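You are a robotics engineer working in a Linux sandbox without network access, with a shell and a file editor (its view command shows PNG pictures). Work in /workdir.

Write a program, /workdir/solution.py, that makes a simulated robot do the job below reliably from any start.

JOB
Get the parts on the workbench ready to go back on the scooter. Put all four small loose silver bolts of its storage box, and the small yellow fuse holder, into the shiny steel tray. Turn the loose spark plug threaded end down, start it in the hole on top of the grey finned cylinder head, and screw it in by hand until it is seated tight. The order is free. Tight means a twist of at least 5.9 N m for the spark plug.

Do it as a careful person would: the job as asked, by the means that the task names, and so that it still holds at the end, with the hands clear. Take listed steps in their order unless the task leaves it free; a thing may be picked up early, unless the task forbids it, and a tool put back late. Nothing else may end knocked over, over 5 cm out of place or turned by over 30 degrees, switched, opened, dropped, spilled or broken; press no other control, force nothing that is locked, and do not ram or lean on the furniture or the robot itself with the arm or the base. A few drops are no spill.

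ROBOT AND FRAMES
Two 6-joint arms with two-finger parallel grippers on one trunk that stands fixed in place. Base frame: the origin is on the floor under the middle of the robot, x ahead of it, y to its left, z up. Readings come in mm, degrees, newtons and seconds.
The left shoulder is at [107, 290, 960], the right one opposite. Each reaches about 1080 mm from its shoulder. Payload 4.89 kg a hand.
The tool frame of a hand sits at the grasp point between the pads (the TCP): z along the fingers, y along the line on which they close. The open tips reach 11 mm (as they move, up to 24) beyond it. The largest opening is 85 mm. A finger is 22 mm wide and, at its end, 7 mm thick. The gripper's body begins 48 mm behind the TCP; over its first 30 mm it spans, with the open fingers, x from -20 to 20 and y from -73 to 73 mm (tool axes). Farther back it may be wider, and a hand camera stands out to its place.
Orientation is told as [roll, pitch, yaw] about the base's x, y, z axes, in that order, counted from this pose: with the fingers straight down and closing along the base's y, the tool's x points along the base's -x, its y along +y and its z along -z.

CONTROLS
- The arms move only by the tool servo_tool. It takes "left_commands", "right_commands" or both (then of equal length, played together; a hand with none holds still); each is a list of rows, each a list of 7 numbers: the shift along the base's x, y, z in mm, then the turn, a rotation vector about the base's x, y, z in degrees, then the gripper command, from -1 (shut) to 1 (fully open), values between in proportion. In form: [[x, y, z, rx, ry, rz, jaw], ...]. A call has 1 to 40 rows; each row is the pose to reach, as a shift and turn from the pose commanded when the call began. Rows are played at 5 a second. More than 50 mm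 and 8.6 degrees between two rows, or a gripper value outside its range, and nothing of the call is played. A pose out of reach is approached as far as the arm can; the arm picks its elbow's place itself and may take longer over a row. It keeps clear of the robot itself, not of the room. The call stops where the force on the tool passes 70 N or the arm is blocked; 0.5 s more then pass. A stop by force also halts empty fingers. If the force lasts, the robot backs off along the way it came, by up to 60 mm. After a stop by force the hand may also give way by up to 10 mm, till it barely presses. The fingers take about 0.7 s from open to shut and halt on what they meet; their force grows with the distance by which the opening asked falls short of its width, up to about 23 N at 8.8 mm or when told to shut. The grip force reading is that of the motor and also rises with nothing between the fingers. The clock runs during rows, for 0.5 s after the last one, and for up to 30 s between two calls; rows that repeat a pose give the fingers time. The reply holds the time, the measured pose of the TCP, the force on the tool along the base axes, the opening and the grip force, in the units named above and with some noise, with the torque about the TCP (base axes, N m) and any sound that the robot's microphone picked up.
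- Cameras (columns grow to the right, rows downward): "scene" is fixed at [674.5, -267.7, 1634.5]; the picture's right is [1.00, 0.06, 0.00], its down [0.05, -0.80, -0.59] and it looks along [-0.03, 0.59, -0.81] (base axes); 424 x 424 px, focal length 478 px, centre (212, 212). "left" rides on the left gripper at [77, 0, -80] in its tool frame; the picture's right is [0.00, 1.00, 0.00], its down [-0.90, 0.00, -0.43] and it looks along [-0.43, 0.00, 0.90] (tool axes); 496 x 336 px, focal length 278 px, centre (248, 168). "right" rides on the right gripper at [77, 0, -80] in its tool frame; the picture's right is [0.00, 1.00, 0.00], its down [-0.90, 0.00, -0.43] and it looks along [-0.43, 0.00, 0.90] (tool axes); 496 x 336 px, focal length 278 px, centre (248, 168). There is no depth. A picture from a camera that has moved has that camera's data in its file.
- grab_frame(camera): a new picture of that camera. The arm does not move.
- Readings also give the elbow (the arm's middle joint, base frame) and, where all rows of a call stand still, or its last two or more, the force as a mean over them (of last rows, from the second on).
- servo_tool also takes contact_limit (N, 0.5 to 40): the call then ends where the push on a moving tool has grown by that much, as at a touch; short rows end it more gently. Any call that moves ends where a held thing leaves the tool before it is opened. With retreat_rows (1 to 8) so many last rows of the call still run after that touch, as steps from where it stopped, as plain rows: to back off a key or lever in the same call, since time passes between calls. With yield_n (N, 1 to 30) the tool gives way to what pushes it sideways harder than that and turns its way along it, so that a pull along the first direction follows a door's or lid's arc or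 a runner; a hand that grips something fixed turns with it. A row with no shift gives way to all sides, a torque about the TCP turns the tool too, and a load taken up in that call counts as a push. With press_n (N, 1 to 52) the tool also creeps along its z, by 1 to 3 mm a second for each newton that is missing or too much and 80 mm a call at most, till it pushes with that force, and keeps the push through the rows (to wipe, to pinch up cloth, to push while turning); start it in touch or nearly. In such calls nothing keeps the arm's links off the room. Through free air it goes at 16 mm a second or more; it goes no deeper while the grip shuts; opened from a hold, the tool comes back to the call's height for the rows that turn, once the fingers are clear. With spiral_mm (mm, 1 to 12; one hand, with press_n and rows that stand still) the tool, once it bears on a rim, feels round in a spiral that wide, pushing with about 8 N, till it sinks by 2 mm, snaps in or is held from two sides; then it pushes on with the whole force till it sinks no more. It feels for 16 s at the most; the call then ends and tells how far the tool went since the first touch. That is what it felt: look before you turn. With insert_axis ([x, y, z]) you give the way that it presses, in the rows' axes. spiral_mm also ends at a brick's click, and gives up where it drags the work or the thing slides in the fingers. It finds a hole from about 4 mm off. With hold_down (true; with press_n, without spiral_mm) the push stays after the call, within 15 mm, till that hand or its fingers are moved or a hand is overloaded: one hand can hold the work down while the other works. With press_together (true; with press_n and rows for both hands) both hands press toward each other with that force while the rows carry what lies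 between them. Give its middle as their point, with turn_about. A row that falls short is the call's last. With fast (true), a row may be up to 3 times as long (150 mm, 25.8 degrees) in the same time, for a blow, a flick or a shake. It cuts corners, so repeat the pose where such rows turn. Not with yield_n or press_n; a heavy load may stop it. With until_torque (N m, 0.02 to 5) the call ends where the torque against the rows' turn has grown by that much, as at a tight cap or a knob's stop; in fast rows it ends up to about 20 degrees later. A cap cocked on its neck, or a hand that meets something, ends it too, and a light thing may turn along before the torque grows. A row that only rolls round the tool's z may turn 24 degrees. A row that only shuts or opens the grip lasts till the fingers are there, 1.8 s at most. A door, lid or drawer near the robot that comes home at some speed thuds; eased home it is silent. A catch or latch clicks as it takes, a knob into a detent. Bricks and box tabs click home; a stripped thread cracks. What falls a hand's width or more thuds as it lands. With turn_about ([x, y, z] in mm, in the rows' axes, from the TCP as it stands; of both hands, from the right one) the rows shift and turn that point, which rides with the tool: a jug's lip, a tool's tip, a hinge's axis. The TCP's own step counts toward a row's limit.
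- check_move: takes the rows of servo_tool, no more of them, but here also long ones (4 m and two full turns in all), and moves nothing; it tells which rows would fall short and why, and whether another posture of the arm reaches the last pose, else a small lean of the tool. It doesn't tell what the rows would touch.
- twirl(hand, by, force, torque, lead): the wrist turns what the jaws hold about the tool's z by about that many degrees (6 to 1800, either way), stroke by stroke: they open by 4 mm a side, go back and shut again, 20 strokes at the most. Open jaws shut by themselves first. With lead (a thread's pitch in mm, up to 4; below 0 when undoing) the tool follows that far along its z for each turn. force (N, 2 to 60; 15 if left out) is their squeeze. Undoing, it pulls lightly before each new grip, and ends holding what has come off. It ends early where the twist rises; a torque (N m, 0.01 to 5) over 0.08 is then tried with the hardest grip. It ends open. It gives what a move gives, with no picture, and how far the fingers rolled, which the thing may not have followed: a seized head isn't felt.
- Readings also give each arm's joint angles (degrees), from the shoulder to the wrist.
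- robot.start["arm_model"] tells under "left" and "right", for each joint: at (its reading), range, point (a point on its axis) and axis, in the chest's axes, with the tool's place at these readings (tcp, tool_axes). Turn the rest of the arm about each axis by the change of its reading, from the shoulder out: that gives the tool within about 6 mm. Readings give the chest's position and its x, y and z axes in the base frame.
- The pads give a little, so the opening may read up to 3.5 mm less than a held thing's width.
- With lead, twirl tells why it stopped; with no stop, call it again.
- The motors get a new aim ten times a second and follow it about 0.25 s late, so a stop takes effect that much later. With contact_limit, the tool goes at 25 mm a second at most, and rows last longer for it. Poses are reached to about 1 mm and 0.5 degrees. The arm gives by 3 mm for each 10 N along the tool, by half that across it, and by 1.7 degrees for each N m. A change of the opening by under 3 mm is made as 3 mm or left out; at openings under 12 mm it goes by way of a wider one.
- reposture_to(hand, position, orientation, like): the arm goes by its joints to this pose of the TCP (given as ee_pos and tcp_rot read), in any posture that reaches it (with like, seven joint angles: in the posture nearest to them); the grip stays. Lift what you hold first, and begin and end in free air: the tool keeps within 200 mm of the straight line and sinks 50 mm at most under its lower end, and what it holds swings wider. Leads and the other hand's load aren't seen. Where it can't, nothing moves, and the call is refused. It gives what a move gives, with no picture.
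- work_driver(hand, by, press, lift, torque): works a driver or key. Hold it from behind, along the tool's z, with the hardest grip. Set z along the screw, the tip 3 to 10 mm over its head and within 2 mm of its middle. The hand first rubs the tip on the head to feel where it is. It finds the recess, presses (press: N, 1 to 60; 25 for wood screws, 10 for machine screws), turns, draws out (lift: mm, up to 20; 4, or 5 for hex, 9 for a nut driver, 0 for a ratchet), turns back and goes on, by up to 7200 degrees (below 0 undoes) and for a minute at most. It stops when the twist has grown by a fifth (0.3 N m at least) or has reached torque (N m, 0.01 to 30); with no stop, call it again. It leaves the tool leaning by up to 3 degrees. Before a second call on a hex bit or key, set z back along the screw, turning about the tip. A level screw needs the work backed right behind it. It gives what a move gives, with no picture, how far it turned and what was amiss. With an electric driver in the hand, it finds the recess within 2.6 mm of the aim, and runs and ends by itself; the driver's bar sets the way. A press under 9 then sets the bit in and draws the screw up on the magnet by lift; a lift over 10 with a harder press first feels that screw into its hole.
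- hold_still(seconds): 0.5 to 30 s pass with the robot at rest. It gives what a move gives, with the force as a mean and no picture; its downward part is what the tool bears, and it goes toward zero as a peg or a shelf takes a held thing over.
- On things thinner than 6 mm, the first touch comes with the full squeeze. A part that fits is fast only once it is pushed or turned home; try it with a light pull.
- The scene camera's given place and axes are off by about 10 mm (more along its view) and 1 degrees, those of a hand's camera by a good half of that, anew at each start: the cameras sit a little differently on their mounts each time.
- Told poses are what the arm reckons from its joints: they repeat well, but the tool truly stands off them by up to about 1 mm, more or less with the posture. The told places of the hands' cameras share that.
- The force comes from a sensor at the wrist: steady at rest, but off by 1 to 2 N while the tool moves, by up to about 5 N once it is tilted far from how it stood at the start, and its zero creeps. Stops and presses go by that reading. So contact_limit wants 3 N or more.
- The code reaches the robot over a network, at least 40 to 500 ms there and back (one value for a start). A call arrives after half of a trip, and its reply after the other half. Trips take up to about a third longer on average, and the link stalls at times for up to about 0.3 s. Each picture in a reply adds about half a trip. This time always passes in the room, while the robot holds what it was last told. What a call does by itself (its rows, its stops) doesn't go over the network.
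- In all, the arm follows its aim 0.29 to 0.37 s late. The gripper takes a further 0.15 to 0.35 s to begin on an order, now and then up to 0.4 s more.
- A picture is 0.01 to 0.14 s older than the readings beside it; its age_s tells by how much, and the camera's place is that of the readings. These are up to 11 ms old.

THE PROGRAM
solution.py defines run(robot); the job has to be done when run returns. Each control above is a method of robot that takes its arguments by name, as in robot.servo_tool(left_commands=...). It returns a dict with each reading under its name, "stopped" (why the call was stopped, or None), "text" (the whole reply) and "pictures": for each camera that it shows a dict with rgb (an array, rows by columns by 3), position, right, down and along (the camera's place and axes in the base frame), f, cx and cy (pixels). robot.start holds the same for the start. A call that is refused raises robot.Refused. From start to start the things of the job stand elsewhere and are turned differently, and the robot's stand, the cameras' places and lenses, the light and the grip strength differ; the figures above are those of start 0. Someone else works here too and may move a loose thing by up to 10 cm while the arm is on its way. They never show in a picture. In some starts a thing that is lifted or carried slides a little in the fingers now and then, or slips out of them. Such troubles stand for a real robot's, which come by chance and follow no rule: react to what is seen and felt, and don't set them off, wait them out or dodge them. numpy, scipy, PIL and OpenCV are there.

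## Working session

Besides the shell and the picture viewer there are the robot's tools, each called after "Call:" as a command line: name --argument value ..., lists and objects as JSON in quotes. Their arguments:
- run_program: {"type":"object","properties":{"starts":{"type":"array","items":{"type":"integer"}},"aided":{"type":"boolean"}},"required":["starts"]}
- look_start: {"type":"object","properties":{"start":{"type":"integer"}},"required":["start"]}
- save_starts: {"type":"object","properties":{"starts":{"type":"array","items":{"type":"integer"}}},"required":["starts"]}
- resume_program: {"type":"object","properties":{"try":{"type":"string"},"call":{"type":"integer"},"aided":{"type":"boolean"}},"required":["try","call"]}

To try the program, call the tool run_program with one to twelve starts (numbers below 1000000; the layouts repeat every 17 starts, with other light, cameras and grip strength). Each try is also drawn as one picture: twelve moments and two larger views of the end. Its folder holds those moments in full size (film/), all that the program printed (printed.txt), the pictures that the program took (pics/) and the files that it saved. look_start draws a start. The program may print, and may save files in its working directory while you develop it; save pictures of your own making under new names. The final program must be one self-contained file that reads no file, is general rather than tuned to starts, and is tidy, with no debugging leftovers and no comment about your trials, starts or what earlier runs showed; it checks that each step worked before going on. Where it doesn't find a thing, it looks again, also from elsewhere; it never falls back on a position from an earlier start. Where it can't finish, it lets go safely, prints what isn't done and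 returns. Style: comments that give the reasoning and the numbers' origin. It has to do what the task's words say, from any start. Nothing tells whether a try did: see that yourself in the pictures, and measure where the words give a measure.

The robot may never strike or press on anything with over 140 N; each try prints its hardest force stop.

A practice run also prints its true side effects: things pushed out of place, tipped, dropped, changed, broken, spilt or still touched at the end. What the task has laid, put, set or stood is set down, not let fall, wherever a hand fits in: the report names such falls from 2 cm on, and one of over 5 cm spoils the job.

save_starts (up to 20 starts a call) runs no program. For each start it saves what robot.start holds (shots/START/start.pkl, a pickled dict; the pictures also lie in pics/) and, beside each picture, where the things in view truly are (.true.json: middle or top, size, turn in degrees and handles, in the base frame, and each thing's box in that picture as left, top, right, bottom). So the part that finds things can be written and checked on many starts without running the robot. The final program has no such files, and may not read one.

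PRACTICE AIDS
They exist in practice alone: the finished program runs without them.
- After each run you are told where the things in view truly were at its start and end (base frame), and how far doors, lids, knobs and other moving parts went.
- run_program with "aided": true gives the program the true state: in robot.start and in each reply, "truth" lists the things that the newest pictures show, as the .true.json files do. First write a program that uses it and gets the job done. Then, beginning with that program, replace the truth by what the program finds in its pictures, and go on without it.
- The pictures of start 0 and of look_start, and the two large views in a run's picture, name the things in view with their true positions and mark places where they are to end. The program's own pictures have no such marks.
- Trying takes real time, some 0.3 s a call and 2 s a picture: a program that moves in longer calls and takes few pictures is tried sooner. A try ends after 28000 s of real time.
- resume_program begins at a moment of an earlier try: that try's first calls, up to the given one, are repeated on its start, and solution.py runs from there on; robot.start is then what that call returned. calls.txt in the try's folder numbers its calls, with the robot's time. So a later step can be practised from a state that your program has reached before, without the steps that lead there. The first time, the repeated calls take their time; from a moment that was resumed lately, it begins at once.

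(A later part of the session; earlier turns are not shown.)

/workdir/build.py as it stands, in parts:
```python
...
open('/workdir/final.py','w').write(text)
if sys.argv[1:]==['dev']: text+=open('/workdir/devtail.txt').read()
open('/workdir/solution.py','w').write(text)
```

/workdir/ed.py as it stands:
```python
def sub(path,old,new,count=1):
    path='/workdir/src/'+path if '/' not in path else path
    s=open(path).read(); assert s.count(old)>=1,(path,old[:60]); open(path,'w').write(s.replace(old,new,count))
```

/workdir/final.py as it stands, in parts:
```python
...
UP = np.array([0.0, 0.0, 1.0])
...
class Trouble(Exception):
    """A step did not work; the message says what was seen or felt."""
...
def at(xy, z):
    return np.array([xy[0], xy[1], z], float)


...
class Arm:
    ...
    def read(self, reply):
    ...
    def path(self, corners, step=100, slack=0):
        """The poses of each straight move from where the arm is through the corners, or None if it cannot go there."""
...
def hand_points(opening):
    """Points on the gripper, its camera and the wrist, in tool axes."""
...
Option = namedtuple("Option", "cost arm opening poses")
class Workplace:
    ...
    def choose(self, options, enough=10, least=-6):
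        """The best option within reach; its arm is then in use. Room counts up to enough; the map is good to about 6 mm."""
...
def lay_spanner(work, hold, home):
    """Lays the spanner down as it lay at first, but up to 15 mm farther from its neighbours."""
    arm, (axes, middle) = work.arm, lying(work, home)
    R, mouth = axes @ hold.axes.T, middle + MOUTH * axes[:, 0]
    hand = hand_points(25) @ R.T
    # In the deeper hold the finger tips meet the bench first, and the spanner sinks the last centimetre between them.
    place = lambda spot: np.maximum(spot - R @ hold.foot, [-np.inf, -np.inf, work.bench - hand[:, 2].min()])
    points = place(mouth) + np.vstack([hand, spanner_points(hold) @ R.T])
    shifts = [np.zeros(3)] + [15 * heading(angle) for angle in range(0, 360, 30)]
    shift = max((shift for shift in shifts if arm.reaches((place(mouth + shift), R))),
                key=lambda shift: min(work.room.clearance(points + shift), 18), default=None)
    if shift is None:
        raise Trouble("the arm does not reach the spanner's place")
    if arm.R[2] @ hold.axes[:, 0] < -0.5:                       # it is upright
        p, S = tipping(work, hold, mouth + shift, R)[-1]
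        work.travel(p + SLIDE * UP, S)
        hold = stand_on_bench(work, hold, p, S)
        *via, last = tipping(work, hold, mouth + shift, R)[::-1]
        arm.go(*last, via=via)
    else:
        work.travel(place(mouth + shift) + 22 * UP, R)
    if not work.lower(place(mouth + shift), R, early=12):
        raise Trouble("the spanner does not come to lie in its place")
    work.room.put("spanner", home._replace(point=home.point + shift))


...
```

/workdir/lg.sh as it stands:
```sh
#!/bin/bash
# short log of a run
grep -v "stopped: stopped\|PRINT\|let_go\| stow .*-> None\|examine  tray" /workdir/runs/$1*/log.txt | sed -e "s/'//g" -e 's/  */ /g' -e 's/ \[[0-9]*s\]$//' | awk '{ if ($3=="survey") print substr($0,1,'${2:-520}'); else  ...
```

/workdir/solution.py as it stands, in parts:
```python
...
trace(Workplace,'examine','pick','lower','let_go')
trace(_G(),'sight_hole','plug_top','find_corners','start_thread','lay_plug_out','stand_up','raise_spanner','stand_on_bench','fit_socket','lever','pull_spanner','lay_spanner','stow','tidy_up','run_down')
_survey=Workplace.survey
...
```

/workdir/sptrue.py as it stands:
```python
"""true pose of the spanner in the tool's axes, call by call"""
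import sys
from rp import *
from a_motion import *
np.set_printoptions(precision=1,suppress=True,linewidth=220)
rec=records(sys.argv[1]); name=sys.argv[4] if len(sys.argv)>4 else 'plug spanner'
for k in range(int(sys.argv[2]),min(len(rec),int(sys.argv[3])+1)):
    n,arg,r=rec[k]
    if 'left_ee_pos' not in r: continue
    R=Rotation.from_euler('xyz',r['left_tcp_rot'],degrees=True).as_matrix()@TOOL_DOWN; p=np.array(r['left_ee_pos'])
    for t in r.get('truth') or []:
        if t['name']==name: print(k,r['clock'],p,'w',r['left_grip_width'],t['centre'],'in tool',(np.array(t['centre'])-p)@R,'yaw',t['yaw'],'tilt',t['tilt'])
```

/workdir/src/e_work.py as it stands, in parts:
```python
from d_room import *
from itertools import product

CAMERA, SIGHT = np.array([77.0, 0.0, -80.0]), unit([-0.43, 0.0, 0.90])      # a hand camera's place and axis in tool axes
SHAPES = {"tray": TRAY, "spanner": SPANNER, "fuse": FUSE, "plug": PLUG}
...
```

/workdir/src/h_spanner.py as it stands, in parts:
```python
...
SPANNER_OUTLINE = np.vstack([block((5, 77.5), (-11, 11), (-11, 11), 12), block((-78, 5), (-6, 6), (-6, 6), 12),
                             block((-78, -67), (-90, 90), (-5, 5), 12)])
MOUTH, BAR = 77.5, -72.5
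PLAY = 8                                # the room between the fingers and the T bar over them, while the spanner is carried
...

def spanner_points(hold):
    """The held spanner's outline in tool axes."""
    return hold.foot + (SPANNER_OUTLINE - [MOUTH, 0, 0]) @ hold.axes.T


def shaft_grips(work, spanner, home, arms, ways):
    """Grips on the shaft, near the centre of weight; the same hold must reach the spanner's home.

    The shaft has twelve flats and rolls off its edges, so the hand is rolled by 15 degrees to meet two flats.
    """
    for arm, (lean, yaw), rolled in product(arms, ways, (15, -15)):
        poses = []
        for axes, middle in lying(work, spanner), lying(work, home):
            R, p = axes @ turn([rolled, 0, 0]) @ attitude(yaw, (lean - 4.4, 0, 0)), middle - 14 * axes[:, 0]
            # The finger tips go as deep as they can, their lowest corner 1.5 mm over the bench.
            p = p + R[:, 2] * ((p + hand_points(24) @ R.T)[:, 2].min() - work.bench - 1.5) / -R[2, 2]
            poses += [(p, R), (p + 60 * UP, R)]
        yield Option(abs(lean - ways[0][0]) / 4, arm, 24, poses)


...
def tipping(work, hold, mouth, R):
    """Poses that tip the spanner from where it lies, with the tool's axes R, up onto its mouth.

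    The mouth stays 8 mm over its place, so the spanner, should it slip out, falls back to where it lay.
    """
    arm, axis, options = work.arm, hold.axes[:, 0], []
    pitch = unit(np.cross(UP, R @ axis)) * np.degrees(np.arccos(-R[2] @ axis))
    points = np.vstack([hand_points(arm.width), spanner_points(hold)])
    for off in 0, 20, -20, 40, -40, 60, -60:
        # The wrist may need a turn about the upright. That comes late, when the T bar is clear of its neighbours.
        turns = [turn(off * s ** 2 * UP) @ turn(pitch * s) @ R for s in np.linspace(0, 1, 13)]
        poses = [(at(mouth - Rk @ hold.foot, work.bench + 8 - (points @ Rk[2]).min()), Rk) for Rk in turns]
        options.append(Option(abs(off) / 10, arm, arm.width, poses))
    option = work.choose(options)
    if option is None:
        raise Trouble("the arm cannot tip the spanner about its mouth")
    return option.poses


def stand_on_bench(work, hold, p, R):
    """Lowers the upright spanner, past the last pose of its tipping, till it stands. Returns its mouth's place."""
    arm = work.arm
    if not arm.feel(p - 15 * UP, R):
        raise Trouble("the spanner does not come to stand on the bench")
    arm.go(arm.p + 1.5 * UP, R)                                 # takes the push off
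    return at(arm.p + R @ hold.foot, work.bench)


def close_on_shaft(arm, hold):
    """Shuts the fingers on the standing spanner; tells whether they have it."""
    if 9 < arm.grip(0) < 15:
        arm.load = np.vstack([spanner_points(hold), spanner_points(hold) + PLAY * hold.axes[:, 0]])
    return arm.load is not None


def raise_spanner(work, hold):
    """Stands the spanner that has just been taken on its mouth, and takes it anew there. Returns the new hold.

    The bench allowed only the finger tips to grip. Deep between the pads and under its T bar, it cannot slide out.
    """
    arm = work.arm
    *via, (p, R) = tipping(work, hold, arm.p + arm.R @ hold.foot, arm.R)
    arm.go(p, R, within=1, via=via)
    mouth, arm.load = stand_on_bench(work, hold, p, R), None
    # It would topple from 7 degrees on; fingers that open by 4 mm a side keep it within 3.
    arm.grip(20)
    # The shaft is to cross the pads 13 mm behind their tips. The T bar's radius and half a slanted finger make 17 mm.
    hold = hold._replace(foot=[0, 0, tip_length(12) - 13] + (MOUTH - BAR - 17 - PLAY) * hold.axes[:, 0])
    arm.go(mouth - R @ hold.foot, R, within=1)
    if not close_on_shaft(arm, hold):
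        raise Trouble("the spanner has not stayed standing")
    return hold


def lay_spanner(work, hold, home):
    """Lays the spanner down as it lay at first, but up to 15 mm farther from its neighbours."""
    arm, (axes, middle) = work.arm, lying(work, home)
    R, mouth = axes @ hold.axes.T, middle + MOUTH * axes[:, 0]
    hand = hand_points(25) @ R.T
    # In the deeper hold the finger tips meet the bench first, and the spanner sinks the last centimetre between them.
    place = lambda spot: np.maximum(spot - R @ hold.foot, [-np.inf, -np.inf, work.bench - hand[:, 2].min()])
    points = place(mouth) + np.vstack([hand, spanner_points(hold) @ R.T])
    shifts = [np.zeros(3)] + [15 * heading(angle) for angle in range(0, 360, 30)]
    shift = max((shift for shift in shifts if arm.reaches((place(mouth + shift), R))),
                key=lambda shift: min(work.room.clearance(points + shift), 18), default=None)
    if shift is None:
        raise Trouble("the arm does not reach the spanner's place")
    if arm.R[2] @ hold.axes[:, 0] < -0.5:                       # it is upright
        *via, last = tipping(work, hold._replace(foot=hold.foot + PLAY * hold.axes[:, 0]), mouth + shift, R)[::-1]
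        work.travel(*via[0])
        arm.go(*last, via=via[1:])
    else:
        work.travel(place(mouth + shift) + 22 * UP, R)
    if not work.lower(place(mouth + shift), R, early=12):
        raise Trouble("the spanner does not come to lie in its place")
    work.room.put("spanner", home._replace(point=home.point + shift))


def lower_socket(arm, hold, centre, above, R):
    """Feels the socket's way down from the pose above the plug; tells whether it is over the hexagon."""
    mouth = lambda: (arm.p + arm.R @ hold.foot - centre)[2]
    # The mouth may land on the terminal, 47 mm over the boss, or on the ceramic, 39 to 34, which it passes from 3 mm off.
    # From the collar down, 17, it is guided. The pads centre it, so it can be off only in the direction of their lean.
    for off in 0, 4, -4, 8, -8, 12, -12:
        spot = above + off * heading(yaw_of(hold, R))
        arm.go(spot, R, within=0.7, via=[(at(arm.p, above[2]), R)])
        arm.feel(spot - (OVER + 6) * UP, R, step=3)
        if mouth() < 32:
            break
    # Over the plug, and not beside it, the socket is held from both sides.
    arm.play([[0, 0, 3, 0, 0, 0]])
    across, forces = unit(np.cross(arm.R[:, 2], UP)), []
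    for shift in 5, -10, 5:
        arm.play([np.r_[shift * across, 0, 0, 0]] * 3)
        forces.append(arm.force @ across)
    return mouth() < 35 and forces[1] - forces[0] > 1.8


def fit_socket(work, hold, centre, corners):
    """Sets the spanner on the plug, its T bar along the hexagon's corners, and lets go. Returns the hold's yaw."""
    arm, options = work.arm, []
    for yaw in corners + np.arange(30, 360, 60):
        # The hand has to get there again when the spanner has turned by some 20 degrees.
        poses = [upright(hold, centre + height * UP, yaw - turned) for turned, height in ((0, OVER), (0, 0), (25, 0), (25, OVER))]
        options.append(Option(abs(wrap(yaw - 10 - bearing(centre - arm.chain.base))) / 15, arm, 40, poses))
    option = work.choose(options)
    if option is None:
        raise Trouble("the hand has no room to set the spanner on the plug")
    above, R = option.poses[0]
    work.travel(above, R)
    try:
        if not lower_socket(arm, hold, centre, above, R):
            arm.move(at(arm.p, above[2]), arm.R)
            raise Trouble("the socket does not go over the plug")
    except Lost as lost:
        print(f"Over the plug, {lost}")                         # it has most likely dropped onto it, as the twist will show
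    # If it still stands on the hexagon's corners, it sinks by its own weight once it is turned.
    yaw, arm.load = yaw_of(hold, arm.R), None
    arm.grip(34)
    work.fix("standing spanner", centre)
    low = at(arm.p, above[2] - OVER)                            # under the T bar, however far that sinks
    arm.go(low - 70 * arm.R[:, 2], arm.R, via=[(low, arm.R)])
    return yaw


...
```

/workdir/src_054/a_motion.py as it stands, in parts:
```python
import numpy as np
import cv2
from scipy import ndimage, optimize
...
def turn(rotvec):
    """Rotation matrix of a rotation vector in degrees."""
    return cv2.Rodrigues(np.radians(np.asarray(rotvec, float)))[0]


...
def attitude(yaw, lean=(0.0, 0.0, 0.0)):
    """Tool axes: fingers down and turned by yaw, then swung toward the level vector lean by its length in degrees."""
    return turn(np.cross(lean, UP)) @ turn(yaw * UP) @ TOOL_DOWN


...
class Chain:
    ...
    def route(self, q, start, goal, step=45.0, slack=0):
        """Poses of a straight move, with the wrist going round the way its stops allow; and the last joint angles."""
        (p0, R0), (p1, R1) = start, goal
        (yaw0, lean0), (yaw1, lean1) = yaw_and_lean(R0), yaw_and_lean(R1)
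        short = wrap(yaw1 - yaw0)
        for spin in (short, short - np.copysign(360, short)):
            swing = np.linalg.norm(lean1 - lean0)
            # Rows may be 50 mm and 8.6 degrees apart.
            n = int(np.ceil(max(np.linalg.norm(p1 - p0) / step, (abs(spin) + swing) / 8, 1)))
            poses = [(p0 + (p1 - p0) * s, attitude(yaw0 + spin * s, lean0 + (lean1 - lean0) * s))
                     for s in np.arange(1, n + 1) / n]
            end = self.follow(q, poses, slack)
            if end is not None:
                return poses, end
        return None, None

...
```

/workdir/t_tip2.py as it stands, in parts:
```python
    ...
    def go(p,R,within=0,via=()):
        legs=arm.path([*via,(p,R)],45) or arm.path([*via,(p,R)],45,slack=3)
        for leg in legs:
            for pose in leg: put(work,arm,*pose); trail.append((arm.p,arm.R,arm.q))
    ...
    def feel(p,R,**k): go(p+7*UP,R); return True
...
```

```bash
cd /workdir; cat > /tmp/e4.py <<'EOF'
import sys; sys.path.insert(0,'/workdir')
from ed import sub
F='h_spanner.py'
old=open('/workdir/src/'+F).read()
sub(F,old[old.index('def stand_on_bench'):old.index('def close_on_shaft')],'')
sub(F,old[old.index('def spanner_points'):old.index('def shaft_grips')],'')
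sub(F,'''    points = np.vstack([hand_points(arm.width), spanner_points(hold)])
''','''    points = np.vstack([hand_points(arm.width), arm.load])
''')
sub(F,'''np.vstack([spanner_points(hold), spanner_points(hold) + PLAY * hold.axes[:, 0]])''','''np.vstack([hold.foot + (SPANNER_OUTLINE + [slid - MOUTH, 0, 0]) @ hold.axes.T for slid in (0, PLAY)])''')
sub(F,'''    mouth, arm.load = stand_on_bench(work, hold, p, R), None
''','''    if not arm.feel(p - 15 * UP, R):
        raise Trouble("the spanner does not come to stand on the bench")
    arm.go(arm.p + 1.5 * UP, R)                                 # takes the push off
    mouth, arm.load = at(arm.p + R @ hold.foot, work.bench), None
''')
sub(F,'''np.vstack([hand, spanner_points(hold) @ R.T])''','''np.vstack([hand, arm.load @ R.T])''')
sub(F,'''tipping(work, hold._replace(foot=hold.foot + PLAY * hold.axes[:, 0]), mouth + shift, R)''','''tipping(work, hold, mouth + shift, R)''')
sub(F,'for shift in 5, -10, 5:','for shift in 6, -12, 6:')
sub(F,"/ 15, arm, 40, poses))","/ 15, arm, 34, poses))")
sub('/workdir/devtail.txt',"'stand_on_bench',","")
EOF
python /tmp/e4.py; timeout 570 python t_tip2.py 0
```

```text
049_start83 15 left off 20 q5 25 hold [84.  0. 61.] [115.  -0.  61.] out: mouth max 172 tilt 15 turn 99 back: max 166 q5 25 shift [-0. 15.  0.]
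049_start84 16 left off 0 q5 24 hold [84.  0. 61.] [115.  -0.  61.] out: mouth max 171 tilt 14 turn 77 back: max 166 q5 24 shift [-0. 15.  0.]
049_start85 0 left off 0 q5 24 hold [84. -0. 61.] [115.  -0.  61.] out: mouth max 172 tilt 15 turn 78 back: max 166 q5 24 shift [ 4. 15. -0.]
049_start86 1 left off 0 q5 28 hold [84.  0. 61.] [115.  -0.  61.] out: mouth max 170 tilt 9 turn 61 back: max 166 q5 26 shift [-0. 15.  0.]
049_start87 2 left off 0 q5 25 hold [84.  0. 61.] [115.  -0.  61.] out: mouth max 170 tilt 6 turn 49 back: max 166 q5 24 shift [-0. 15.  0.]
049_start88 3 left off 0 q5 24 hold [84.  0. 61.] [115.  -0.  61.] out: mouth max 170 tilt 8 turn 55 back: max 166 q5 24 shift [-0. 15.  0.]
049_start89 4 left off 0 q5 25 hold [84.  0. 61.] [115.  -0.  61.] out: mouth max 176 tilt 22 turn 97 back: max 168 q5 25 shift [-0. 15.  0.]
049_start90 5 left off 0 q5 31 hold [84.  0. 61.] [115.  -0.  61.] out: mouth max 180 tilt 26 turn 104 back: max 176 q5 30 shift [-0. 15.  0.]
049_start91 6 TROUBLE the left arm has no clear way to [ 641.  168. 1090.]
049_start92 7 left off 0 q5 27 hold [84.  0. 61.] [115.  -0.  61.] out: mouth max 170 tilt 8 turn 57 back: max 166 q5 26 shift [-0. 15.  0.]
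049_start93 8 left off 0 q5 24 hold [84.  0. 61.] [115.  -0.  61.] out: mouth max 170 tilt 6 turn 49 back: max 166 q5 24 shift [-0. 15.  0.]
049_start94 9 TROUBLE the left arm has no clear way to [ 639.  173. 1090.]
050_start95 10 left off 0 q5 24 hold [84.  0. 61.] [115.  -0.  61.] out: mouth max 170 tilt 7 turn 52 back: max 166 q5 24 shift [ 7. 13. -1.]
050_start96 11 left off 0 q5 24 hold [84.  0. 61.] [115.  -0.  61.] out: mouth max 170 tilt 10 turn 62 back: max 166 q5 24 shift [ 7. 13. -1.]
050_start97 12 left off 0 q5 24 hold [84. -0. 61.] [115.  -0.  61.] out: mouth max 170 tilt 9 turn 59 back: max 166 q5 25 shift [ 4. 15. -0.]
050_start98 13 left off 0 q5 24 hold [84.  0. 61.] [115.  -0.  61.] out: mouth max 171 tilt 12 turn 71 back: max 166 q5 24 shift [-0. 15.  0.]
050_start99 14 left off 20 q5 24 hold [84.  0. 61.] [115.  -0.  61.] out: mouth max 170 tilt 3 turn 52 back: max 166 q5 24 shift [ 7. 13. -1.]
```

```bash
cd /workdir; cat > /tmp/e5.py <<'EOF'
import sys; sys.path.insert(0,'/workdir')
from ed import sub
F='h_spanner.py'
sub(F,'''        options.append(Option(abs(off) / 10, arm, arm.width, poses))
    option = work.choose(options)
    if option is None:
        raise Trouble("the arm cannot tip the spanner about its mouth")
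    return option.poses
''','''        options.append(Option(abs(off) / 10, arm, arm.width, poses + [(poses[-1][0] + 140 * UP, turns[-1])]))
    option = work.choose(options)
    if option is None:
        raise Trouble("the arm cannot tip the spanner about its mouth and lift it")
    return option.poses[:-1]
''')
EOF
python /tmp/e5.py; (timeout 570 python t_tip2.py 0 > p0.txt &  timeout 570 python t_tip2.py 1 > p1.txt; wait); cat p0.txt p1.txt
```

```text
049_start83 15 left off 20 q5 25 hold [84.  0. 61.] [115.  -0.  61.] out: mouth max 172 tilt 15 turn 99 back: max 166 q5 25 shift [-0. 15.  0.]
049_start84 16 left off 0 q5 24 hold [84.  0. 61.] [115.  -0.  61.] out: mouth max 171 tilt 14 turn 77 back: max 166 q5 24 shift [-0. 15.  0.]
049_start85 0 left off 0 q5 24 hold [84. -0. 61.] [115.  -0.  61.] out: mouth max 172 tilt 15 turn 78 back: max 166 q5 24 shift [ 4. 15. -0.]
049_start86 1 left off 20 q5 24 hold [84.  0. 61.] [115.  -0.  61.] out: mouth max 170 tilt 4 turn 61 back: max 166 q5 26 shift [-0. 15.  0.]
049_start87 2 left off 0 q5 25 hold [84.  0. 61.] [115.  -0.  61.] out: mouth max 170 tilt 6 turn 49 back: max 166 q5 24 shift [-0. 15.  0.]
049_start88 3 left off 0 q5 24 hold [84.  0. 61.] [115.  -0.  61.] out: mouth max 170 tilt 8 turn 55 back: max 166 q5 24 shift [-0. 15.  0.]
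049_start89 4 left off 0 q5 25 hold [84.  0. 61.] [115.  -0.  61.] out: mouth max 176 tilt 22 turn 97 back: max 168 q5 25 shift [-0. 15.  0.]
049_start90 5 left off 20 q5 24 hold [84.  0. 61.] [115.  -0.  61.] out: mouth max 173 tilt 17 turn 104 back: max 166 q5 24 shift [-0. 15.  0.]
049_start91 6 left off 20 q5 25 hold [84.  0. 61.] [115.  -0.  61.] out: mouth max 171 tilt 13 turn 93 back: max 166 q5 25 shift [ 7. 13. -1.]
049_start92 7 left off 0 q5 27 hold [84.  0. 61.] [115.  -0.  61.] out: mouth max 170 tilt 8 turn 57 back: max 166 q5 26 shift [-0. 15.  0.]
049_start93 8 left off 0 q5 24 hold [84.  0. 61.] [115.  -0.  61.] out: mouth max 170 tilt 6 turn 49 back: max 166 q5 24 shift [-0. 15.  0.]
049_start94 9 left off 20 q5 25 hold [84.  0. 61.] [115.  -0.  61.] out: mouth max 170 tilt 4 turn 61 back: max 166 q5 24 shift [-0. 15.  0.]
050_start95 10 left off 0 q5 24 hold [84.  0. 61.] [115.  -0.  61.] out: mouth max 170 tilt 7 turn 52 back: max 166 q5 24 shift [ 7. 13. -1.]
050_start96 11 left off 0 q5 24 hold [84.  0. 61.] [115.  -0.  61.] out: mouth max 170 tilt 10 turn 62 back: max 166 q5 24 shift [ 7. 13. -1.]
050_start97 12 left off 0 q5 24 hold [84. -0. 61.] [115.  -0.  61.] out: mouth max 170 tilt 9 turn 59 back: max 166 q5 25 shift [ 4. 15. -0.]
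050_start98 13 left off 0 q5 24 hold [84.  0. 61.] [115.  -0.  61.] out: mouth max 171 tilt 12 turn 71 back: max 166 q5 24 shift [-0. 15.  0.]
050_start99 14 left off 20 q5 24 hold [84.  0. 61.] [115.  -0.  61.] out: mouth max 170 tilt 3 turn 52 back: max 166 q5 24 shift [ 7. 13. -1.]
049_start83 15 left off 20 q5 24 hold [84. -0. 61.] [115.  -0.  61.] out: mouth max 170 tilt 4 turn 58 back: max 166 q5 25 shift [ 3. 15. -0.]
049_start84 16 left off 0 q5 26 hold [84. -0. 61.] [115.  -0.  61.] out: mouth max 174 tilt 20 turn 90 back: max 166 q5 24 shift [-1. 15.  0.]
049_start85 0 left off 0 q5 24 hold [84. -0. 61.] [115.  -0.  61.] out: mouth max 170 tilt 7 turn 51 back: max 166 q5 24 shift [ 3. 15. -0.]
049_start86 1 left off 0 q5 25 hold [84.  0. 61.] [115.  -0.  61.] out: mouth max 173 tilt 18 turn 87 back: max 176 q5 27 shift [ 1. 15. -0.]
049_start87 2 left off 0 q5 24 hold [84. -0. 61.] [115.  -0.  61.] out: mouth max 171 tilt 13 turn 72 back: max 166 q5 25 shift [ 2. 15. -0.]
049_start88 3 left off 20 q5 24 hold [84.  0. 61.] [115.  -0.  61.] out: mouth max 171 tilt 13 turn 93 back: max 166 q5 24 shift [-2. 15.  0.]
049_start89 4 left off 0 q5 27 hold [84. -0. 61.] [115.  -0.  61.] out: mouth max 170 tilt 6 turn 51 back: max 166 q5 24 shift [-2. 15.  0.]
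049_start90 5 left off 20 q5 24 hold [84. -0. 61.] [115.  -0.  61.] out: mouth max 170 tilt 4 turn 60 back: max 166 q5 24 shift [-0. 15.  0.]
049_start91 6 left off 20 q5 24 hold [84. -0. 61.] [115.  -0.  61.] out: mouth max 170 tilt 11 turn 87 back: max 166 q5 25 shift [ 9. 12. -1.]
049_start92 7 left off 20 q5 24 hold [84.  0. 61.] [115.  -0.  61.] out: mouth max 170 tilt 5 turn 67 back: max 166 q5 26 shift [-2. 15.  0.]
049_start93 8 left off 0 q5 28 hold [84. -0. 61.] [115.  -0.  61.] out: mouth max 170 tilt 5 turn 47 back: max 166 q5 24 shift [-2. 15.  0.]
049_start94 9 left off 20 q5 25 hold [84.  0. 61.] [115.  -0.  61.] out: mouth max 170 tilt 3 turn 53 back: max 166 q5 24 shift [ 1. 15. -0.]
050_start95 10 left off 0 q5 24 hold [84. -0. 61.] [115.  -0.  61.] out: mouth max 173 tilt 18 turn 87 back: max 167 q5 24 shift [ 8. 13. -1.]
050_start96 11 left off 0 q5 24 hold [84. -0. 61.] [115.  -0.  61.] out: mouth max 170 tilt 6 turn 48 back: max 166 q5 24 shift [ 8. 13. -1.]
050_start97 12 left off 0 q5 24 hold [84. -0. 61.] [115.  -0.  61.] out: mouth max 171 tilt 13 turn 72 back: max 166 q5 25 shift [ 2. 15. -0.]
050_start98 13 left off 0 q5 24 hold [84. -0. 61.] [115.  -0.  61.] out: mouth max 170 tilt 5 turn 45 back: max 166 q5 24 shift [-0. 15.  0.]
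050_start99 14 left off 20 q5 24 hold [84. -0. 61.] [115.  -0.  61.] out: mouth max 171 tilt 13 turn 94 back: max 166 q5 24 shift [ 9. 12. -1.]
```

```bash
cd /workdir; cat > /tmp/e6.py <<'EOF'
import sys; sys.path.insert(0,'/workdir')
from ed import sub
sub('a_motion.py','''        for spin in (short, short - np.copysign(360, short)):
            swing = np.linalg.norm(lean1 - lean0)
            # Rows may be 50 mm and 8.6 degrees apart.
            n = int(np.ceil(max(np.linalg.norm(p1 - p0) / step, (abs(spin) + swing) / 8, 1)))
            poses = [(p0 + (p1 - p0) * s, attitude(yaw0 + spin * s, lean0 + (lean1 - lean0) * s))
                     for s in np.arange(1, n + 1) / n]
''','''        # A mere turn about the upright takes the lean along if it can: what the fingers hold then keeps its level.
        mere = np.linalg.norm(turn(short * UP) @ lean0 - lean1) < 3 < np.linalg.norm(lean1 - lean0)
        for spin, along in product((short, short - np.copysign(360, short)), (UP, 0 * UP) if mere else (0 * UP,)):
            swing = turn(-spin * along) @ lean1 - lean0
            # Rows may be 50 mm and 8.6 degrees apart.
            n = int(np.ceil(max(np.linalg.norm(p1 - p0) / step, (abs(spin) + np.linalg.norm(swing)) / 8, 1)))
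            poses = [(p0 + (p1 - p0) * s, attitude(yaw0 + spin * s, turn(spin * s * along) @ (lean0 + swing * s)))
                     for s in np.arange(1, n + 1) / n]
''')
sub('a_motion.py','import numpy as np\n','from itertools import product\nimport numpy as np\n')
EOF
python /tmp/e6.py; (timeout 570 python t_tip2.py 0 > p0.txt &  timeout 570 python t_tip2.py 2 > p1.txt; wait); cat p0.txt p1.txt | cut -d' ' -f1-7,16-; python build.py dev
```

```text
049_start83 15 left off 20 q5 25  61.] out: mouth max 170 tilt 0 turn 99 back: max 166 q5 24 shift [-0. 15.  0.]
049_start84 16 left off 0 q5 24  61.] out: mouth max 170 tilt 0 turn 77 back: max 166 q5 24 shift [-0. 15.  0.]
049_start85 0 left off 0 q5 24 61.] out: mouth max 170 tilt 0 turn 78 back: max 166 q5 24 shift [ 4. 15. -0.]
049_start86 1 left off 20 q5 24  61.] out: mouth max 170 tilt 0 turn 61 back: max 166 q5 24 shift [-0. 15.  0.]
049_start87 2 left off 0 q5 25  61.] out: mouth max 170 tilt 0 turn 49 back: max 166 q5 24 shift [-0. 15.  0.]
049_start88 3 left off 0 q5 24  61.] out: mouth max 170 tilt 0 turn 55 back: max 166 q5 24 shift [-0. 15.  0.]
049_start89 4 left off 0 q5 25  61.] out: mouth max 170 tilt 0 turn 97 back: max 166 q5 24 shift [-0. 15.  0.]
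049_start90 5 left off 20 q5 24  61.] out: mouth max 170 tilt 0 turn 104 back: max 166 q5 24 shift [-0. 15.  0.]
049_start91 6 left off 20 q5 25  61.] out: mouth max 170 tilt 0 turn 93 back: max 166 q5 24 shift [ 7. 13. -1.]
049_start92 7 left off 0 q5 27  61.] out: mouth max 170 tilt 0 turn 57 back: max 166 q5 24 shift [-0. 15.  0.]
049_start93 8 left off 0 q5 24  61.] out: mouth max 170 tilt 0 turn 49 back: max 166 q5 24 shift [-0. 15.  0.]
049_start94 9 left off 20 q5 25  61.] out: mouth max 170 tilt 0 turn 61 back: max 166 q5 24 shift [-0. 15.  0.]
050_start95 10 left off 0 q5 24  61.] out: mouth max 170 tilt 0 turn 52 back: max 166 q5 24 shift [ 7. 13. -1.]
050_start96 11 left off 0 q5 24  61.] out: mouth max 170 tilt 0 turn 62 back: max 166 q5 24 shift [ 7. 13. -1.]
050_start97 12 left off 0 q5 24 61.] out: mouth max 170 tilt 0 turn 59 back: max 166 q5 25 shift [ 4. 15. -0.]
050_start98 13 left off 0 q5 24  61.] out: mouth max 170 tilt 0 turn 71 back: max 166 q5 24 shift [-0. 15.  0.]
050_start99 14 left off 20 q5 24  61.] out: mouth max 170 tilt 0 turn 52 back: max 166 q5 24 shift [ 7. 13. -1.]
049_start83 15 left off 20 q5 27  61.] out: mouth max 170 tilt 0 turn 114 back: max 166 q5 24 shift [-1. 15.  0.]
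049_start84 16 left off 0 q5 24  61.] out: mouth max 170 tilt 0 turn 42 back: max 166 q5 24 shift [ 1. 15. -0.]
049_start85 0 left off 0 q5 25 61.] out: mouth max 170 tilt 0 turn 43 back: max 166 q5 24 shift [ 1. 15. -0.]
049_start86 1 left off 0 q5 28 61.] out: mouth max 170 tilt 0 turn 68 back: max 166 q5 24 shift [ 0. 15. -0.]
049_start87 2 left off 0 q5 24 61.] out: mouth max 170 tilt 0 turn 82 back: max 166 q5 24 shift [ 1. 15. -0.]
049_start88 3 left off 0 q5 24 61.] out: mouth max 170 tilt 0 turn 30 back: max 166 q5 24 shift [ 3. 15. -0.]
049_start89 4 left off 20 q5 24 61.] out: mouth max 170 tilt 0 turn 89 back: max 166 q5 24 shift [-2. 15.  0.]
049_start90 5 left off 0 q5 27 61.] out: mouth max 170 tilt 0 turn 38 back: max 166 q5 24 shift [ 2. 15. -0.]
049_start91 6 left off 0 q5 30  61.] out: mouth max 170 tilt 0 turn 78 back: max 166 q5 24 shift [10. 12. -1.]
049_start92 7 left off 20 q5 24 61.] out: mouth max 170 tilt 0 turn 76 back: max 166 q5 24 shift [-3. 15.  0.]
049_start93 8 left off 0 q5 24 61.] out: mouth max 170 tilt 0 turn 32 back: max 166 q5 24 shift [ 2. 15. -0.]
049_start94 9 left off 20 q5 24 61.] out: mouth max 170 tilt 0 turn 81 back: max 166 q5 24 shift [ 1. 15. -0.]
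050_start95 10 left off 0 q5 24 61.] out: mouth max 170 tilt 0 turn 50 back: max 166 q5 24 shift [ 8. 13. -1.]
050_start96 11 left off 0 q5 24 61.] out: mouth max 170 tilt 0 turn 28 back: max 166 q5 24 shift [ 9. 12. -1.]
050_start97 12 left off 0 q5 24 61.] out: mouth max 170 tilt 0 turn 57 back: max 166 q5 25 shift [ 4. 15. -0.]
050_start98 13 left off 20 q5 26  45.] out: mouth max 170 tilt 0 turn 73 back: max 166 q5 27 shift [ 0. 15. -0.]
050_start99 14 left off 20 q5 26 61.] out: mouth max 170 tilt 0 turn 114 back: max 166 q5 24 shift [ 5. 14. -0.]
```

Call:
run_program --starts '[409,307]' --aided true

```text
start 409: the program ran to its end; ended at 1338 s after 708 calls; force stops 0; side effects: none; picture: runs/056_start409/film.png
truly, at the start (base frame, mm): box bolt middle [450.0, -107.0, 807.0], turned -93.0 degrees; parts tray middle [550.0, -20.0, 812.0], turned -90.0 degrees; box bolt middle [420.0, -27.0, 807.0], turned -96.0 degrees; box bolt middle [331.0, 251.0, 811.0], turned 37.0 degrees; box bolt middle [356.0, 1.0, 811.0], turned -106.0 degrees; fuse holder middle [517.0, 269.0, 806.0], turned 89.0 degrees; cylinder head middle [750.0, 70.0, 849.0], turned -90.0 degrees; drive case cover middle [650.0, 319.0, 813.0], turned -90.0 degrees; scooter battery middle [770.0, -150.0, 850.0], turned -15.0 degrees; 8 mm T-wrench middle [665.0, -202.0, 806.0], turned 0.0 degrees; spark plug middle [516.0, 130.0, 808.0], turned -90.0 degrees; plug spanner middle [840.0, 357.0, 811.0], turned 0.0 degrees
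truly, at the end (base frame, mm): box bolt middle [566.0, -64.0, 811.0], turned 91.0 degrees; parts tray middle [550.0, -20.0, 812.0], turned -90.0 degrees; box bolt middle [531.0, -61.0, 811.0], turned -2.0 degrees; box bolt middle [564.0, -22.0, 815.0], turned 73.0 degrees; box bolt middle [569.0, 18.0, 815.0], turned -69.0 degrees; fuse holder middle [533.0, 0.0, 810.0], turned 89.0 degrees; cylinder head middle [750.0, 70.0, 849.0], turned -90.0 degrees
truly, parts that move: left bench drawer slides from 0 (shut) to 340 (open) mm: 0 at the start, 0 to 0 on the way, 0 at the end; right bench drawer slides from 0 (shut) to 340 (open) mm: 0 at the start, 0 to 0 on the way, 0 at the end
Trouble: it slipped out of the left hand at [847. 377. 888.]
Trouble: it slipped out of the left hand at [822. 366. 886.]
The plug is tight with 7.8 N m; the last degrees were turned with the plug spanner.
The job is done.

start 307: the program ran to its end; ended at 975 s after 488 calls; force stops 0; side effects: none; picture: runs/056_start307/film.png
truly, at the start (base frame, mm): box bolt middle [450.0, -107.0, 807.0], turned -93.0 degrees; parts tray middle [550.0, -20.0, 812.0], turned -90.0 degrees; box bolt middle [420.0, -27.0, 807.0], turned -96.0 degrees; box bolt middle [331.0, 251.0, 811.0], turned 37.0 degrees; box bolt middle [356.0, 1.0, 811.0], turned -106.0 degrees; fuse holder middle [517.0, 269.0, 806.0], turned 89.0 degrees; cylinder head middle [750.0, 70.0, 849.0], turned -90.0 degrees; drive case cover middle [650.0, 319.0, 813.0], turned -90.0 degrees; 8 mm T-wrench middle [665.0, -202.0, 806.0], turned 0.0 degrees; scooter battery middle [770.0, -150.0, 850.0], turned -15.0 degrees; plug spanner middle [840.0, 357.0, 811.0], turned 0.0 degrees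; spark plug middle [516.0, 130.0, 808.0], turned -90.0 degrees; motor oil bottle middle [1010.0, 410.0, 911.0], turned -80.0 degrees
truly, at the end (base frame, mm): box bolt middle [565.0, -62.0, 811.0], turned -90.0 degrees; parts tray middle [550.0, -20.0, 812.0], turned -90.0 degrees; box bolt middle [529.0, -65.0, 811.0], turned 89.0 degrees; box bolt middle [565.0, -21.0, 815.0], turned 79.0 degrees; box bolt middle [567.0, 19.0, 815.0], turned -69.0 degrees; fuse holder middle [531.0, 1.0, 810.0], turned 90.0 degrees; cylinder head middle [750.0, 70.0, 849.0], turned -90.0 degrees
truly, parts that move: left bench drawer slides from 0 (shut) to 340 (open) mm: 0 at the start, 0 to 0 on the way, 0 at the end
The plug is tight with 7.3 N m; the last degrees were turned with the plug spanner.
The job is done.
```

```bash
cd /workdir; ./lg.sh 056_start409 200 | sed -n '/run_down/,/examine fuse/p'; ./lg.sh 056_start307 | sed -n '/run_down/,/lay_spanner/p'; python sptrue.py 056_start307 270 345 | cut -c1-140
```

```text
 548.0 #259 run_down [750.1 70.3 897.2] -> ([750. 70. 897.2],97.8)
 563.9 #269 examine spanner F(1.22 [841. 357.5 810.2] 90) -> F(1.19 [839. 357.5 810.2] 90)
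 583.3 #281 pick Opt(0.0 left 24 [832.7 331.5 830.9] yaw -88 lean [14.5 28.1]) (9,15) -> None
 586.6 #283 raise_spanner Hold([91.7 0.2 40. ] [83.5 -0. 60. ]) !! Lost it slipped out of the left hand at [847. 377. 888.]
 691.3 #352 survey 799.2474456541273 [(head, F(1.01 [750.5 69.5 897.2] 0)), (seated plug, F(1.00 [750. 70. 897.2] 0)), (tray, F(0.94 [550. -21. 824.2] 90)), (spanner, F(1.20 [862. 376. 810.2] 91)), (f
 731.1 #358 examine spanner F(1.20 [862. 376. 810.2] 91) -> F(1.18 [861. 376. 810.2] 92)
 750.1 #369 pick Opt(0.0 left 24 [856.3 361.9 828.6] yaw -89 lean [14.9 0.5]) (9,15) -> None
 762.0 #377 lower [823. 351.7 827.2] -> True
 762.0 #377 lay_spanner Hold([99.7 0. -7.4] [90.6 0. 12.1]) F(1.22 [841. 357.5 810.2] 90) -> None
 769.5 #384 examine spanner F(1.22 [828. 365. 810.2] 90) -> F(1.19 [827. 365. 810.2] 90)
 785.5 #393 pick Opt(0.0 left 24 [820.7 339. 830.9] yaw -88 lean [14.5 28.1]) (9,15) -> None
 788.8 #395 raise_spanner Hold([91.7 -0.5 39.9] [84.1 -0. 59.9]) !! Lost it slipped out of the left hand at [822. 366. 886.]
 901.9 #467 survey 799.2474456541273 [(head, F(1.01 [750.5 69.5 897.2] 0)), (seated plug, F(1.00 [750. 70. 897.2] 0)), (tray, F(0.84 [550. -21. 824.2] 91)), (spanner, F(1.21 [834. 369. 810.2] 93)), (f
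 945.5 #475 examine spanner F(1.21 [834. 369. 810.2] 93) -> F(1.21 [833. 369. 810.2] 94)
 962.8 #485 pick Opt(0.0 left 24 [828.5 342.6 830.9] yaw -84 lean [12.5 29. ]) (9,15) -> None
 980.4 #495 raise_spanner Hold([91.5 0.2 40.3] [83.6 0. 60.2]) -> Hold([91.5 0.2 40.3] [114.4 0.2 61.5])
1006.0 #509 fit_socket Hold([91.5 0.2 40.3] [114.4 0.2 61.5]) [750. 70. 897.2] 97.8 -> 7.9
1041.7 #529 lever [750. 70. 897.2] 7.9 -> (7.8,-8.1)
1059.3 #536 pull_spanner Hold([91.5 0.2 40.3] [114.4 0.2 61.5]) [750. 70. 897.2] -8.1 -> None
1083.0 #547 lower [825.1 312.4 829.4] -> True
1083.0 #547 lay_spanner Hold([91.5 0.2 40.3] [114.4 0.2 61.5]) F(1.22 [841. 357.5 810.2] 90) -> None
1103.0 #559 examine fuse F(1.01 [517. 251.5 809.2] 89) -> F(1.03 [517. 254.5 809.2] 91)
 566.0 #263 run_down [749.9 69.3 897.6] -> ([750.1 70.2 897.6],100.4)
 581.6 #272 examine spanner F(1.20 [839. 356.5 810.6] 90) -> F(1.19 [839. 357.5 810.6] 90)
 601.8 #283 pick Opt(0.0 left 24 [833. 331.4 831.2] yaw -87 lean [14.1 28.3]) (9,15) -> None
 619.0 #291 raise_spanner Hold([91.3 0. 40.8] [82.9 0. 61. ]) -> Hold([91.3 0. 40.8] [114.1 0. 62.1])
 644.8 #304 fit_socket Hold([91.3 0. 40.8] [114.1 0. 62.1]) [750.1 70.2 897.6] 100.4 -> 10.4
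 681.0 #323 lever [750.1 70.2 897.6] 10.4 -> (7.3,-4.9)
 702.4 #332 pull_spanner Hold([91.3 0. 40.8] [114.1 0. 62.1]) [750.1 70.2 897.6] -4.9 -> None
 725.4 #343 lower [823. 311.4 829.8] -> True
 725.4 #343 lay_spanner Hold([91.3 0. 40.8] [114.1 0. 62.1]) F(1.20 [839. 356.5 810.6] 90) -> None
270 580.2 [ 839.4  408.7 1001.2] w 85.2 [840.0, 357.0, 811.0] in tool [-52.7   0.9 189.9] yaw 0.0 tilt 94
271 581.6 [ 839.4  408.7 1001.2] w 85.2 [840.0, 357.0, 811.0] in tool [-52.7   0.9 189.9] yaw 0.0 tilt 94
274 587.6 [832.7 331.7 869.1] w 24.4 [840.0, 357.0, 811.0] in tool [-4.7 -8.3 63.1] yaw 0.0 tilt 94
275 588.9 [833.6 331.3 859.6] w 24.4 [840.0, 357.0, 811.0] in tool [ 0.  -6.7 54.9] yaw 0.0 tilt 94
276 590.2 [832.7 331.7 858.4] w 24.4 [840.0, 357.0, 811.0] in tool [-0.5 -5.4 54. ] yaw 0.0 tilt 94
277 591.5 [832.7 331.8 859.5] w 24.4 [840.0, 357.0, 811.0] in tool [-0.5 -5.8 54.8] yaw 0.0 tilt 94
278 594.2 [833.5 330.7 831. ] w 24.4 [840.0, 357.0, 811.0] in tool [13.6  0.6 30.8] yaw 0.0 tilt 94
279 595.9 [833.5 330.8 831. ] w 15.6 [840.0, 357.0, 811.0] in tool [13.5  0.6 30.8] yaw 0.0 tilt 94
280 597.6 [833.1 332.8 829.2] w 15.6 [840.0, 357.0, 811.0] in tool [12.1  1.6 28.5] yaw 0.0 tilt 94
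281 599.3 [833.4 332.8 829.5] w 11.5 [839.0, 357.0, 811.0] in tool [12.1  0.4 28.5] yaw 0.0 tilt 94
282 600.6 [833.6 333.1 831.7] w 11.5 [839.0, 357.0, 812.0] in tool [11.6 -0.1 29.2] yaw 0.0 tilt 93
283 601.8 [833.4 350.7 832. ] w 11.5 [839.0, 375.0, 813.0] in tool [12.3  0.2 28.8] yaw 0.0 tilt 93
285 608.4 [832.5 473.5 908.4] w 11.5 [838.0, 453.0, 885.0] in tool [12.4 -0.2 29. ] yaw 1.0 tilt 0
286 610.8 [832.7 473.3 900.9] w 11.5 [839.0, 452.0, 878.0] in tool [11.9  0.3 29.6] yaw 1.0 tilt 1
287 612.2 [832.7 473.3 900.9] w 11.5 [839.0, 452.0, 878.0] in tool [11.9  0.3 29.6] yaw 1.0 tilt 1
288 613.5 [832.7 473.1 901.1] w 11.5 [838.0, 452.0, 878.0] in tool [12.2 -0.3 29.3] yaw 1.0 tilt 1
289 615.8 [832.7 473.2 902.8] w 19.9 [838.0, 452.0, 877.0] in tool [14.6 -0.4 30.5] yaw 1.0 tilt 0
290 617.1 [835.7 461.9 928.8] w 19.9 [838.0, 452.0, 877.0] in tool [43.1 -0.2 30.5] yaw 1.0 tilt 0
291 619.0 [835.5 462.2 928.4] w 11.5 [838.0, 452.0, 877.0] in tool [42.6 -0.2 30.6] yaw 1.0 tilt 0
293 622.1 [ 835.5  461.9 1058.5] w 11.5 [838.0, 451.0, 1008.0] in tool [41.5 -0.3 30.9] yaw 1.0 tilt 0
294 625.8 [ 740.6   65.8 1098.7] w 11.5 [750.0, 70.0, 1047.0] in tool [43.1 -0.2 30.4] yaw 101.0 tilt 0
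295 627.1 [ 741.9   65.7 1089.8] w 11.5 [752.0, 70.0, 1039.0] in tool [42.  -0.5 30.6] yaw 101.0 tilt 0
296 628.5 [ 741.1   66.2 1090. ] w 11.5 [751.0, 71.0, 1039.0] in tool [42.1  0.  30.8] yaw 101.0 tilt 0
297 633.5 [ 740.3   66.  1038. ] w 11.5 [750.0, 70.0, 987.0] in tool [42.2 -0.9 30.5] yaw 101.0 tilt 0
298 634.9 [ 740.4   66.3 1038.1] w 11.5 [750.0, 71.0, 986.0] in tool [43.  -0.1 31.3] yaw 101.0 tilt 0
299 636.2 [ 740.5   66.1 1040.5] w 11.5 [750.0, 70.0, 989.0] in tool [42.5 -0.6 30.8] yaw 101.0 tilt 1
300 637.8 [ 742.7   61.3 1040.7] w 11.5 [752.0, 66.0, 989.0] in tool [42.6 -0.4 31.1] yaw 101.0 tilt 1
301 639.5 [ 738.    69.4 1041.2] w 11.5 [748.0, 73.0, 990.0] in tool [42.3 -0.3 30.8] yaw 101.0 tilt 1
302 641.2 [ 740.1   65.9 1040.6] w 11.5 [750.0, 70.0, 989.0] in tool [42.6 -0.5 31.1] yaw 101.0 tilt 0
303 643.1 [ 740.3   66.1 1040.1] w 33.6 [752.0, 65.0, 983.0] in tool [47.8 -6.1 32.9] yaw 99.0 tilt 4
304 644.8 [ 682.4   38.6 1057.1] w 34.0 [749.0, 71.0, 976.0] in tool [ 43.4   0.9 100.9] yaw 100.0 tilt 1
306 647.9 [ 682.8   38.7 1116.7] w 85.2 [750.0, 70.0, 975.0] in tool [ 98.6  -0.7 125.9] yaw 100.0 tilt 0
307 651.4 [ 749.6   69.9 1118.1] w 85.2 [750.0, 70.0, 975.0] in tool [ -0.8   0.5 143.1] yaw 100.0 tilt 0
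308 652.7 [ 750.6   69.7 1115.9] w 85.2 [750.0, 70.0, 975.0] in tool [  0.3  -0.3 140.9] yaw 100.0 tilt 0
309 654.0 [ 750.    70.6 1091.3] w 85.2 [750.0, 70.0, 975.0] in tool [  0.7   0.3 116.3] yaw 100.0 tilt 0
310 655.3 [ 749.7   70.6 1090. ] w 85.2 [750.0, 70.0, 975.0] in tool [  0.5  -1.  115. ] yaw 100.0 tilt 0
311 658.2 [ 750.3   70.4 1046.8] w 85.2 [750.0, 70.0, 975.0] in tool [ 0.1  0.1 71.8] yaw 100.0 tilt 0
312 659.5 [ 750.4   70.4 1046.8] w 85.2 [750.0, 70.0, 975.0] in tool [ 0.2  0.2 71.8] yaw 100.0 tilt 0
313 661.4 [ 750.4   70.4 1046.8] w 85.2 [750.0, 70.0, 975.0] in tool [ 0.2  0.2 71.8] yaw 100.0 tilt 0
314 663.3 [ 750.5   70.5 1045.5] w 85.2 [750.0, 70.0, 975.0] in tool [ 0.3  0.1 70.5] yaw 100.0 tilt 0
315 665.2 [ 750.4   70.3 1046.1] w 85.2 [750.0, 70.0, 975.0] in tool [ 0.1  0.1 71.1] yaw 100.0 tilt 0
316 667.0 [ 750.4   70.3 1046.2] w 85.2 [750.0, 70.0, 975.0] in tool [ 0.1  0.1 71.2] yaw 100.0 tilt 0
317 668.9 [ 750.8   69.9 1046.3] w 85.2 [750.0, 70.0, 975.0] in tool [ 0.3  0.6 71.3] yaw 96.0 tilt 0
318 670.8 [ 750.3   70.1 1046.3] w 85.2 [750.0, 70.0, 975.0] in tool [ 0.1  0.3 71.3] yaw 93.0 tilt 0
319 672.7 [ 750.2   70.2 1046.3] w 85.2 [750.0, 70.0, 975.0] in tool [ 0.   0.1 71.3] yaw 90.0 tilt 0
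320 674.6 [ 750.2   70.2 1046.3] w 85.2 [750.0, 70.0, 975.0] in tool [ 0.   0.1 71.3] yaw 87.0 tilt 0
321 676.4 [ 750.2   70.3 1046.3] w 85.2 [750.0, 70.0, 975.0] in tool [ 0.   0.  71.3] yaw 85.0 tilt 0
322 679.3 [ 750.4   69.5 1045.9] w 85.2 [750.0, 70.0, 975.0] in tool [-0.3  0.8 70.9] yaw 87.0 tilt 0
323 681.0 [ 750.2   70.5 1090.5] w 85.2 [750.0, 70.0, 975.0] in tool [  0.7   0.3 115.5] yaw 87.0 tilt 0
324 683.1 [ 750.4   70.7 1120.7] w 34.0 [750.0, 70.0, 975.0] in tool [  1.1   0.4 145.7] yaw 87.0 tilt 0
325 687.0 [ 623.2   47.8 1119.7] w 34.0 [750.0, 70.0, 975.0] in tool [ 78.6  -0.1 177. ] yaw 87.0 tilt 0
326 688.3 [ 622.6   47.3 1080.1] w 34.0 [750.0, 70.0, 975.0] in tool [ 43.7   0.7 160.9] yaw 87.0 tilt 0
327 690.0 [ 705.1   62.7 1044.2] w 34.0 [750.0, 70.0, 975.0] in tool [44.5 -1.  69.9] yaw 87.0 tilt 0
328 691.3 [ 703.4   61.4 1043. ] w 34.0 [750.0, 70.0, 975.0] in tool [43.1  0.3 70.8] yaw 87.0 tilt 0
329 692.5 [ 703.9   62.4 1043.3] w 34.0 [750.0, 70.0, 975.0] in tool [43.3 -0.9 70.5] yaw 87.0 tilt 0
330 695.3 [ 740.6   68.6 1028. ] w 34.0 [750.0, 70.0, 975.0] in tool [44.4 -0.  30.4] yaw 87.0 tilt 0
331 697.1 [ 740.5   68.7 1027.9] w 11.5 [750.0, 70.0, 975.0] in tool [44.3 -0.2 30.4] yaw 87.0 tilt 0
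332 702.4 [ 740.5   68.4 1089.5] w 11.5 [750.0, 70.0, 1037.0] in tool [43.9  0.1 30.3] yaw 87.0 tilt 0
334 705.0 [ 739.8   68.7 1095.4] w 11.5 [750.0, 70.0, 1043.0] in tool [43.6 -0.3 30.8] yaw 87.0 tilt 0
335 707.9 [ 821.5  449.1 1095.6] w 11.5 [827.0, 441.0, 1043.0] in tool [44.  -0.3 30.4] yaw 22.0 tilt 0
336 709.7 [820.6 449.6 944.7] w 11.5 [826.0, 441.0, 892.0] in tool [44.  -0.3 30.7] yaw 21.0 tilt 0
337 715.6 [823.2 311.5 836.5] w 11.5 [826.0, 364.0, 831.0] in tool [43.5  0.1 30. ] yaw 0.0 tilt 94
338 717.0 [822.5 311.7 837.5] w 11.5 [825.0, 365.0, 832.0] in tool [44.1 -0.3 30.6] yaw 0.0 tilt 95
339 719.4 [823.5 311.  828.4] w 11.5 [827.0, 364.0, 823.0] in tool [43.9  0.3 30.4] yaw -1.0 tilt 94
340 720.8 [823.6 311.2 828.4] w 11.5 [827.0, 364.0, 823.0] in tool [43.7  0.2 30.3] yaw -1.0 tilt 94
341 722.1 [823.7 311.3 829.5] w 11.5 [827.0, 364.0, 824.0] in tool [43.4  0.5 30.6] yaw 0.0 tilt 95
342 724.1 [823.7 311.4 829.7] w 24.8 [829.0, 365.0, 811.0] in tool [37.8 -1.  42.7] yaw 0.0 tilt 94
343 725.4 [822.7 311.  874.6] w 24.8 [829.0, 365.0, 811.0] in tool [ 17.8 -11.5  81. ] yaw 0.0 tilt 94
345 727.5 [822.7 311.1 884.5] w 24.8 [829.0, 365.0, 811.0] in tool [ 13.1 -14.   89.3] yaw 0.0 tilt 94
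```

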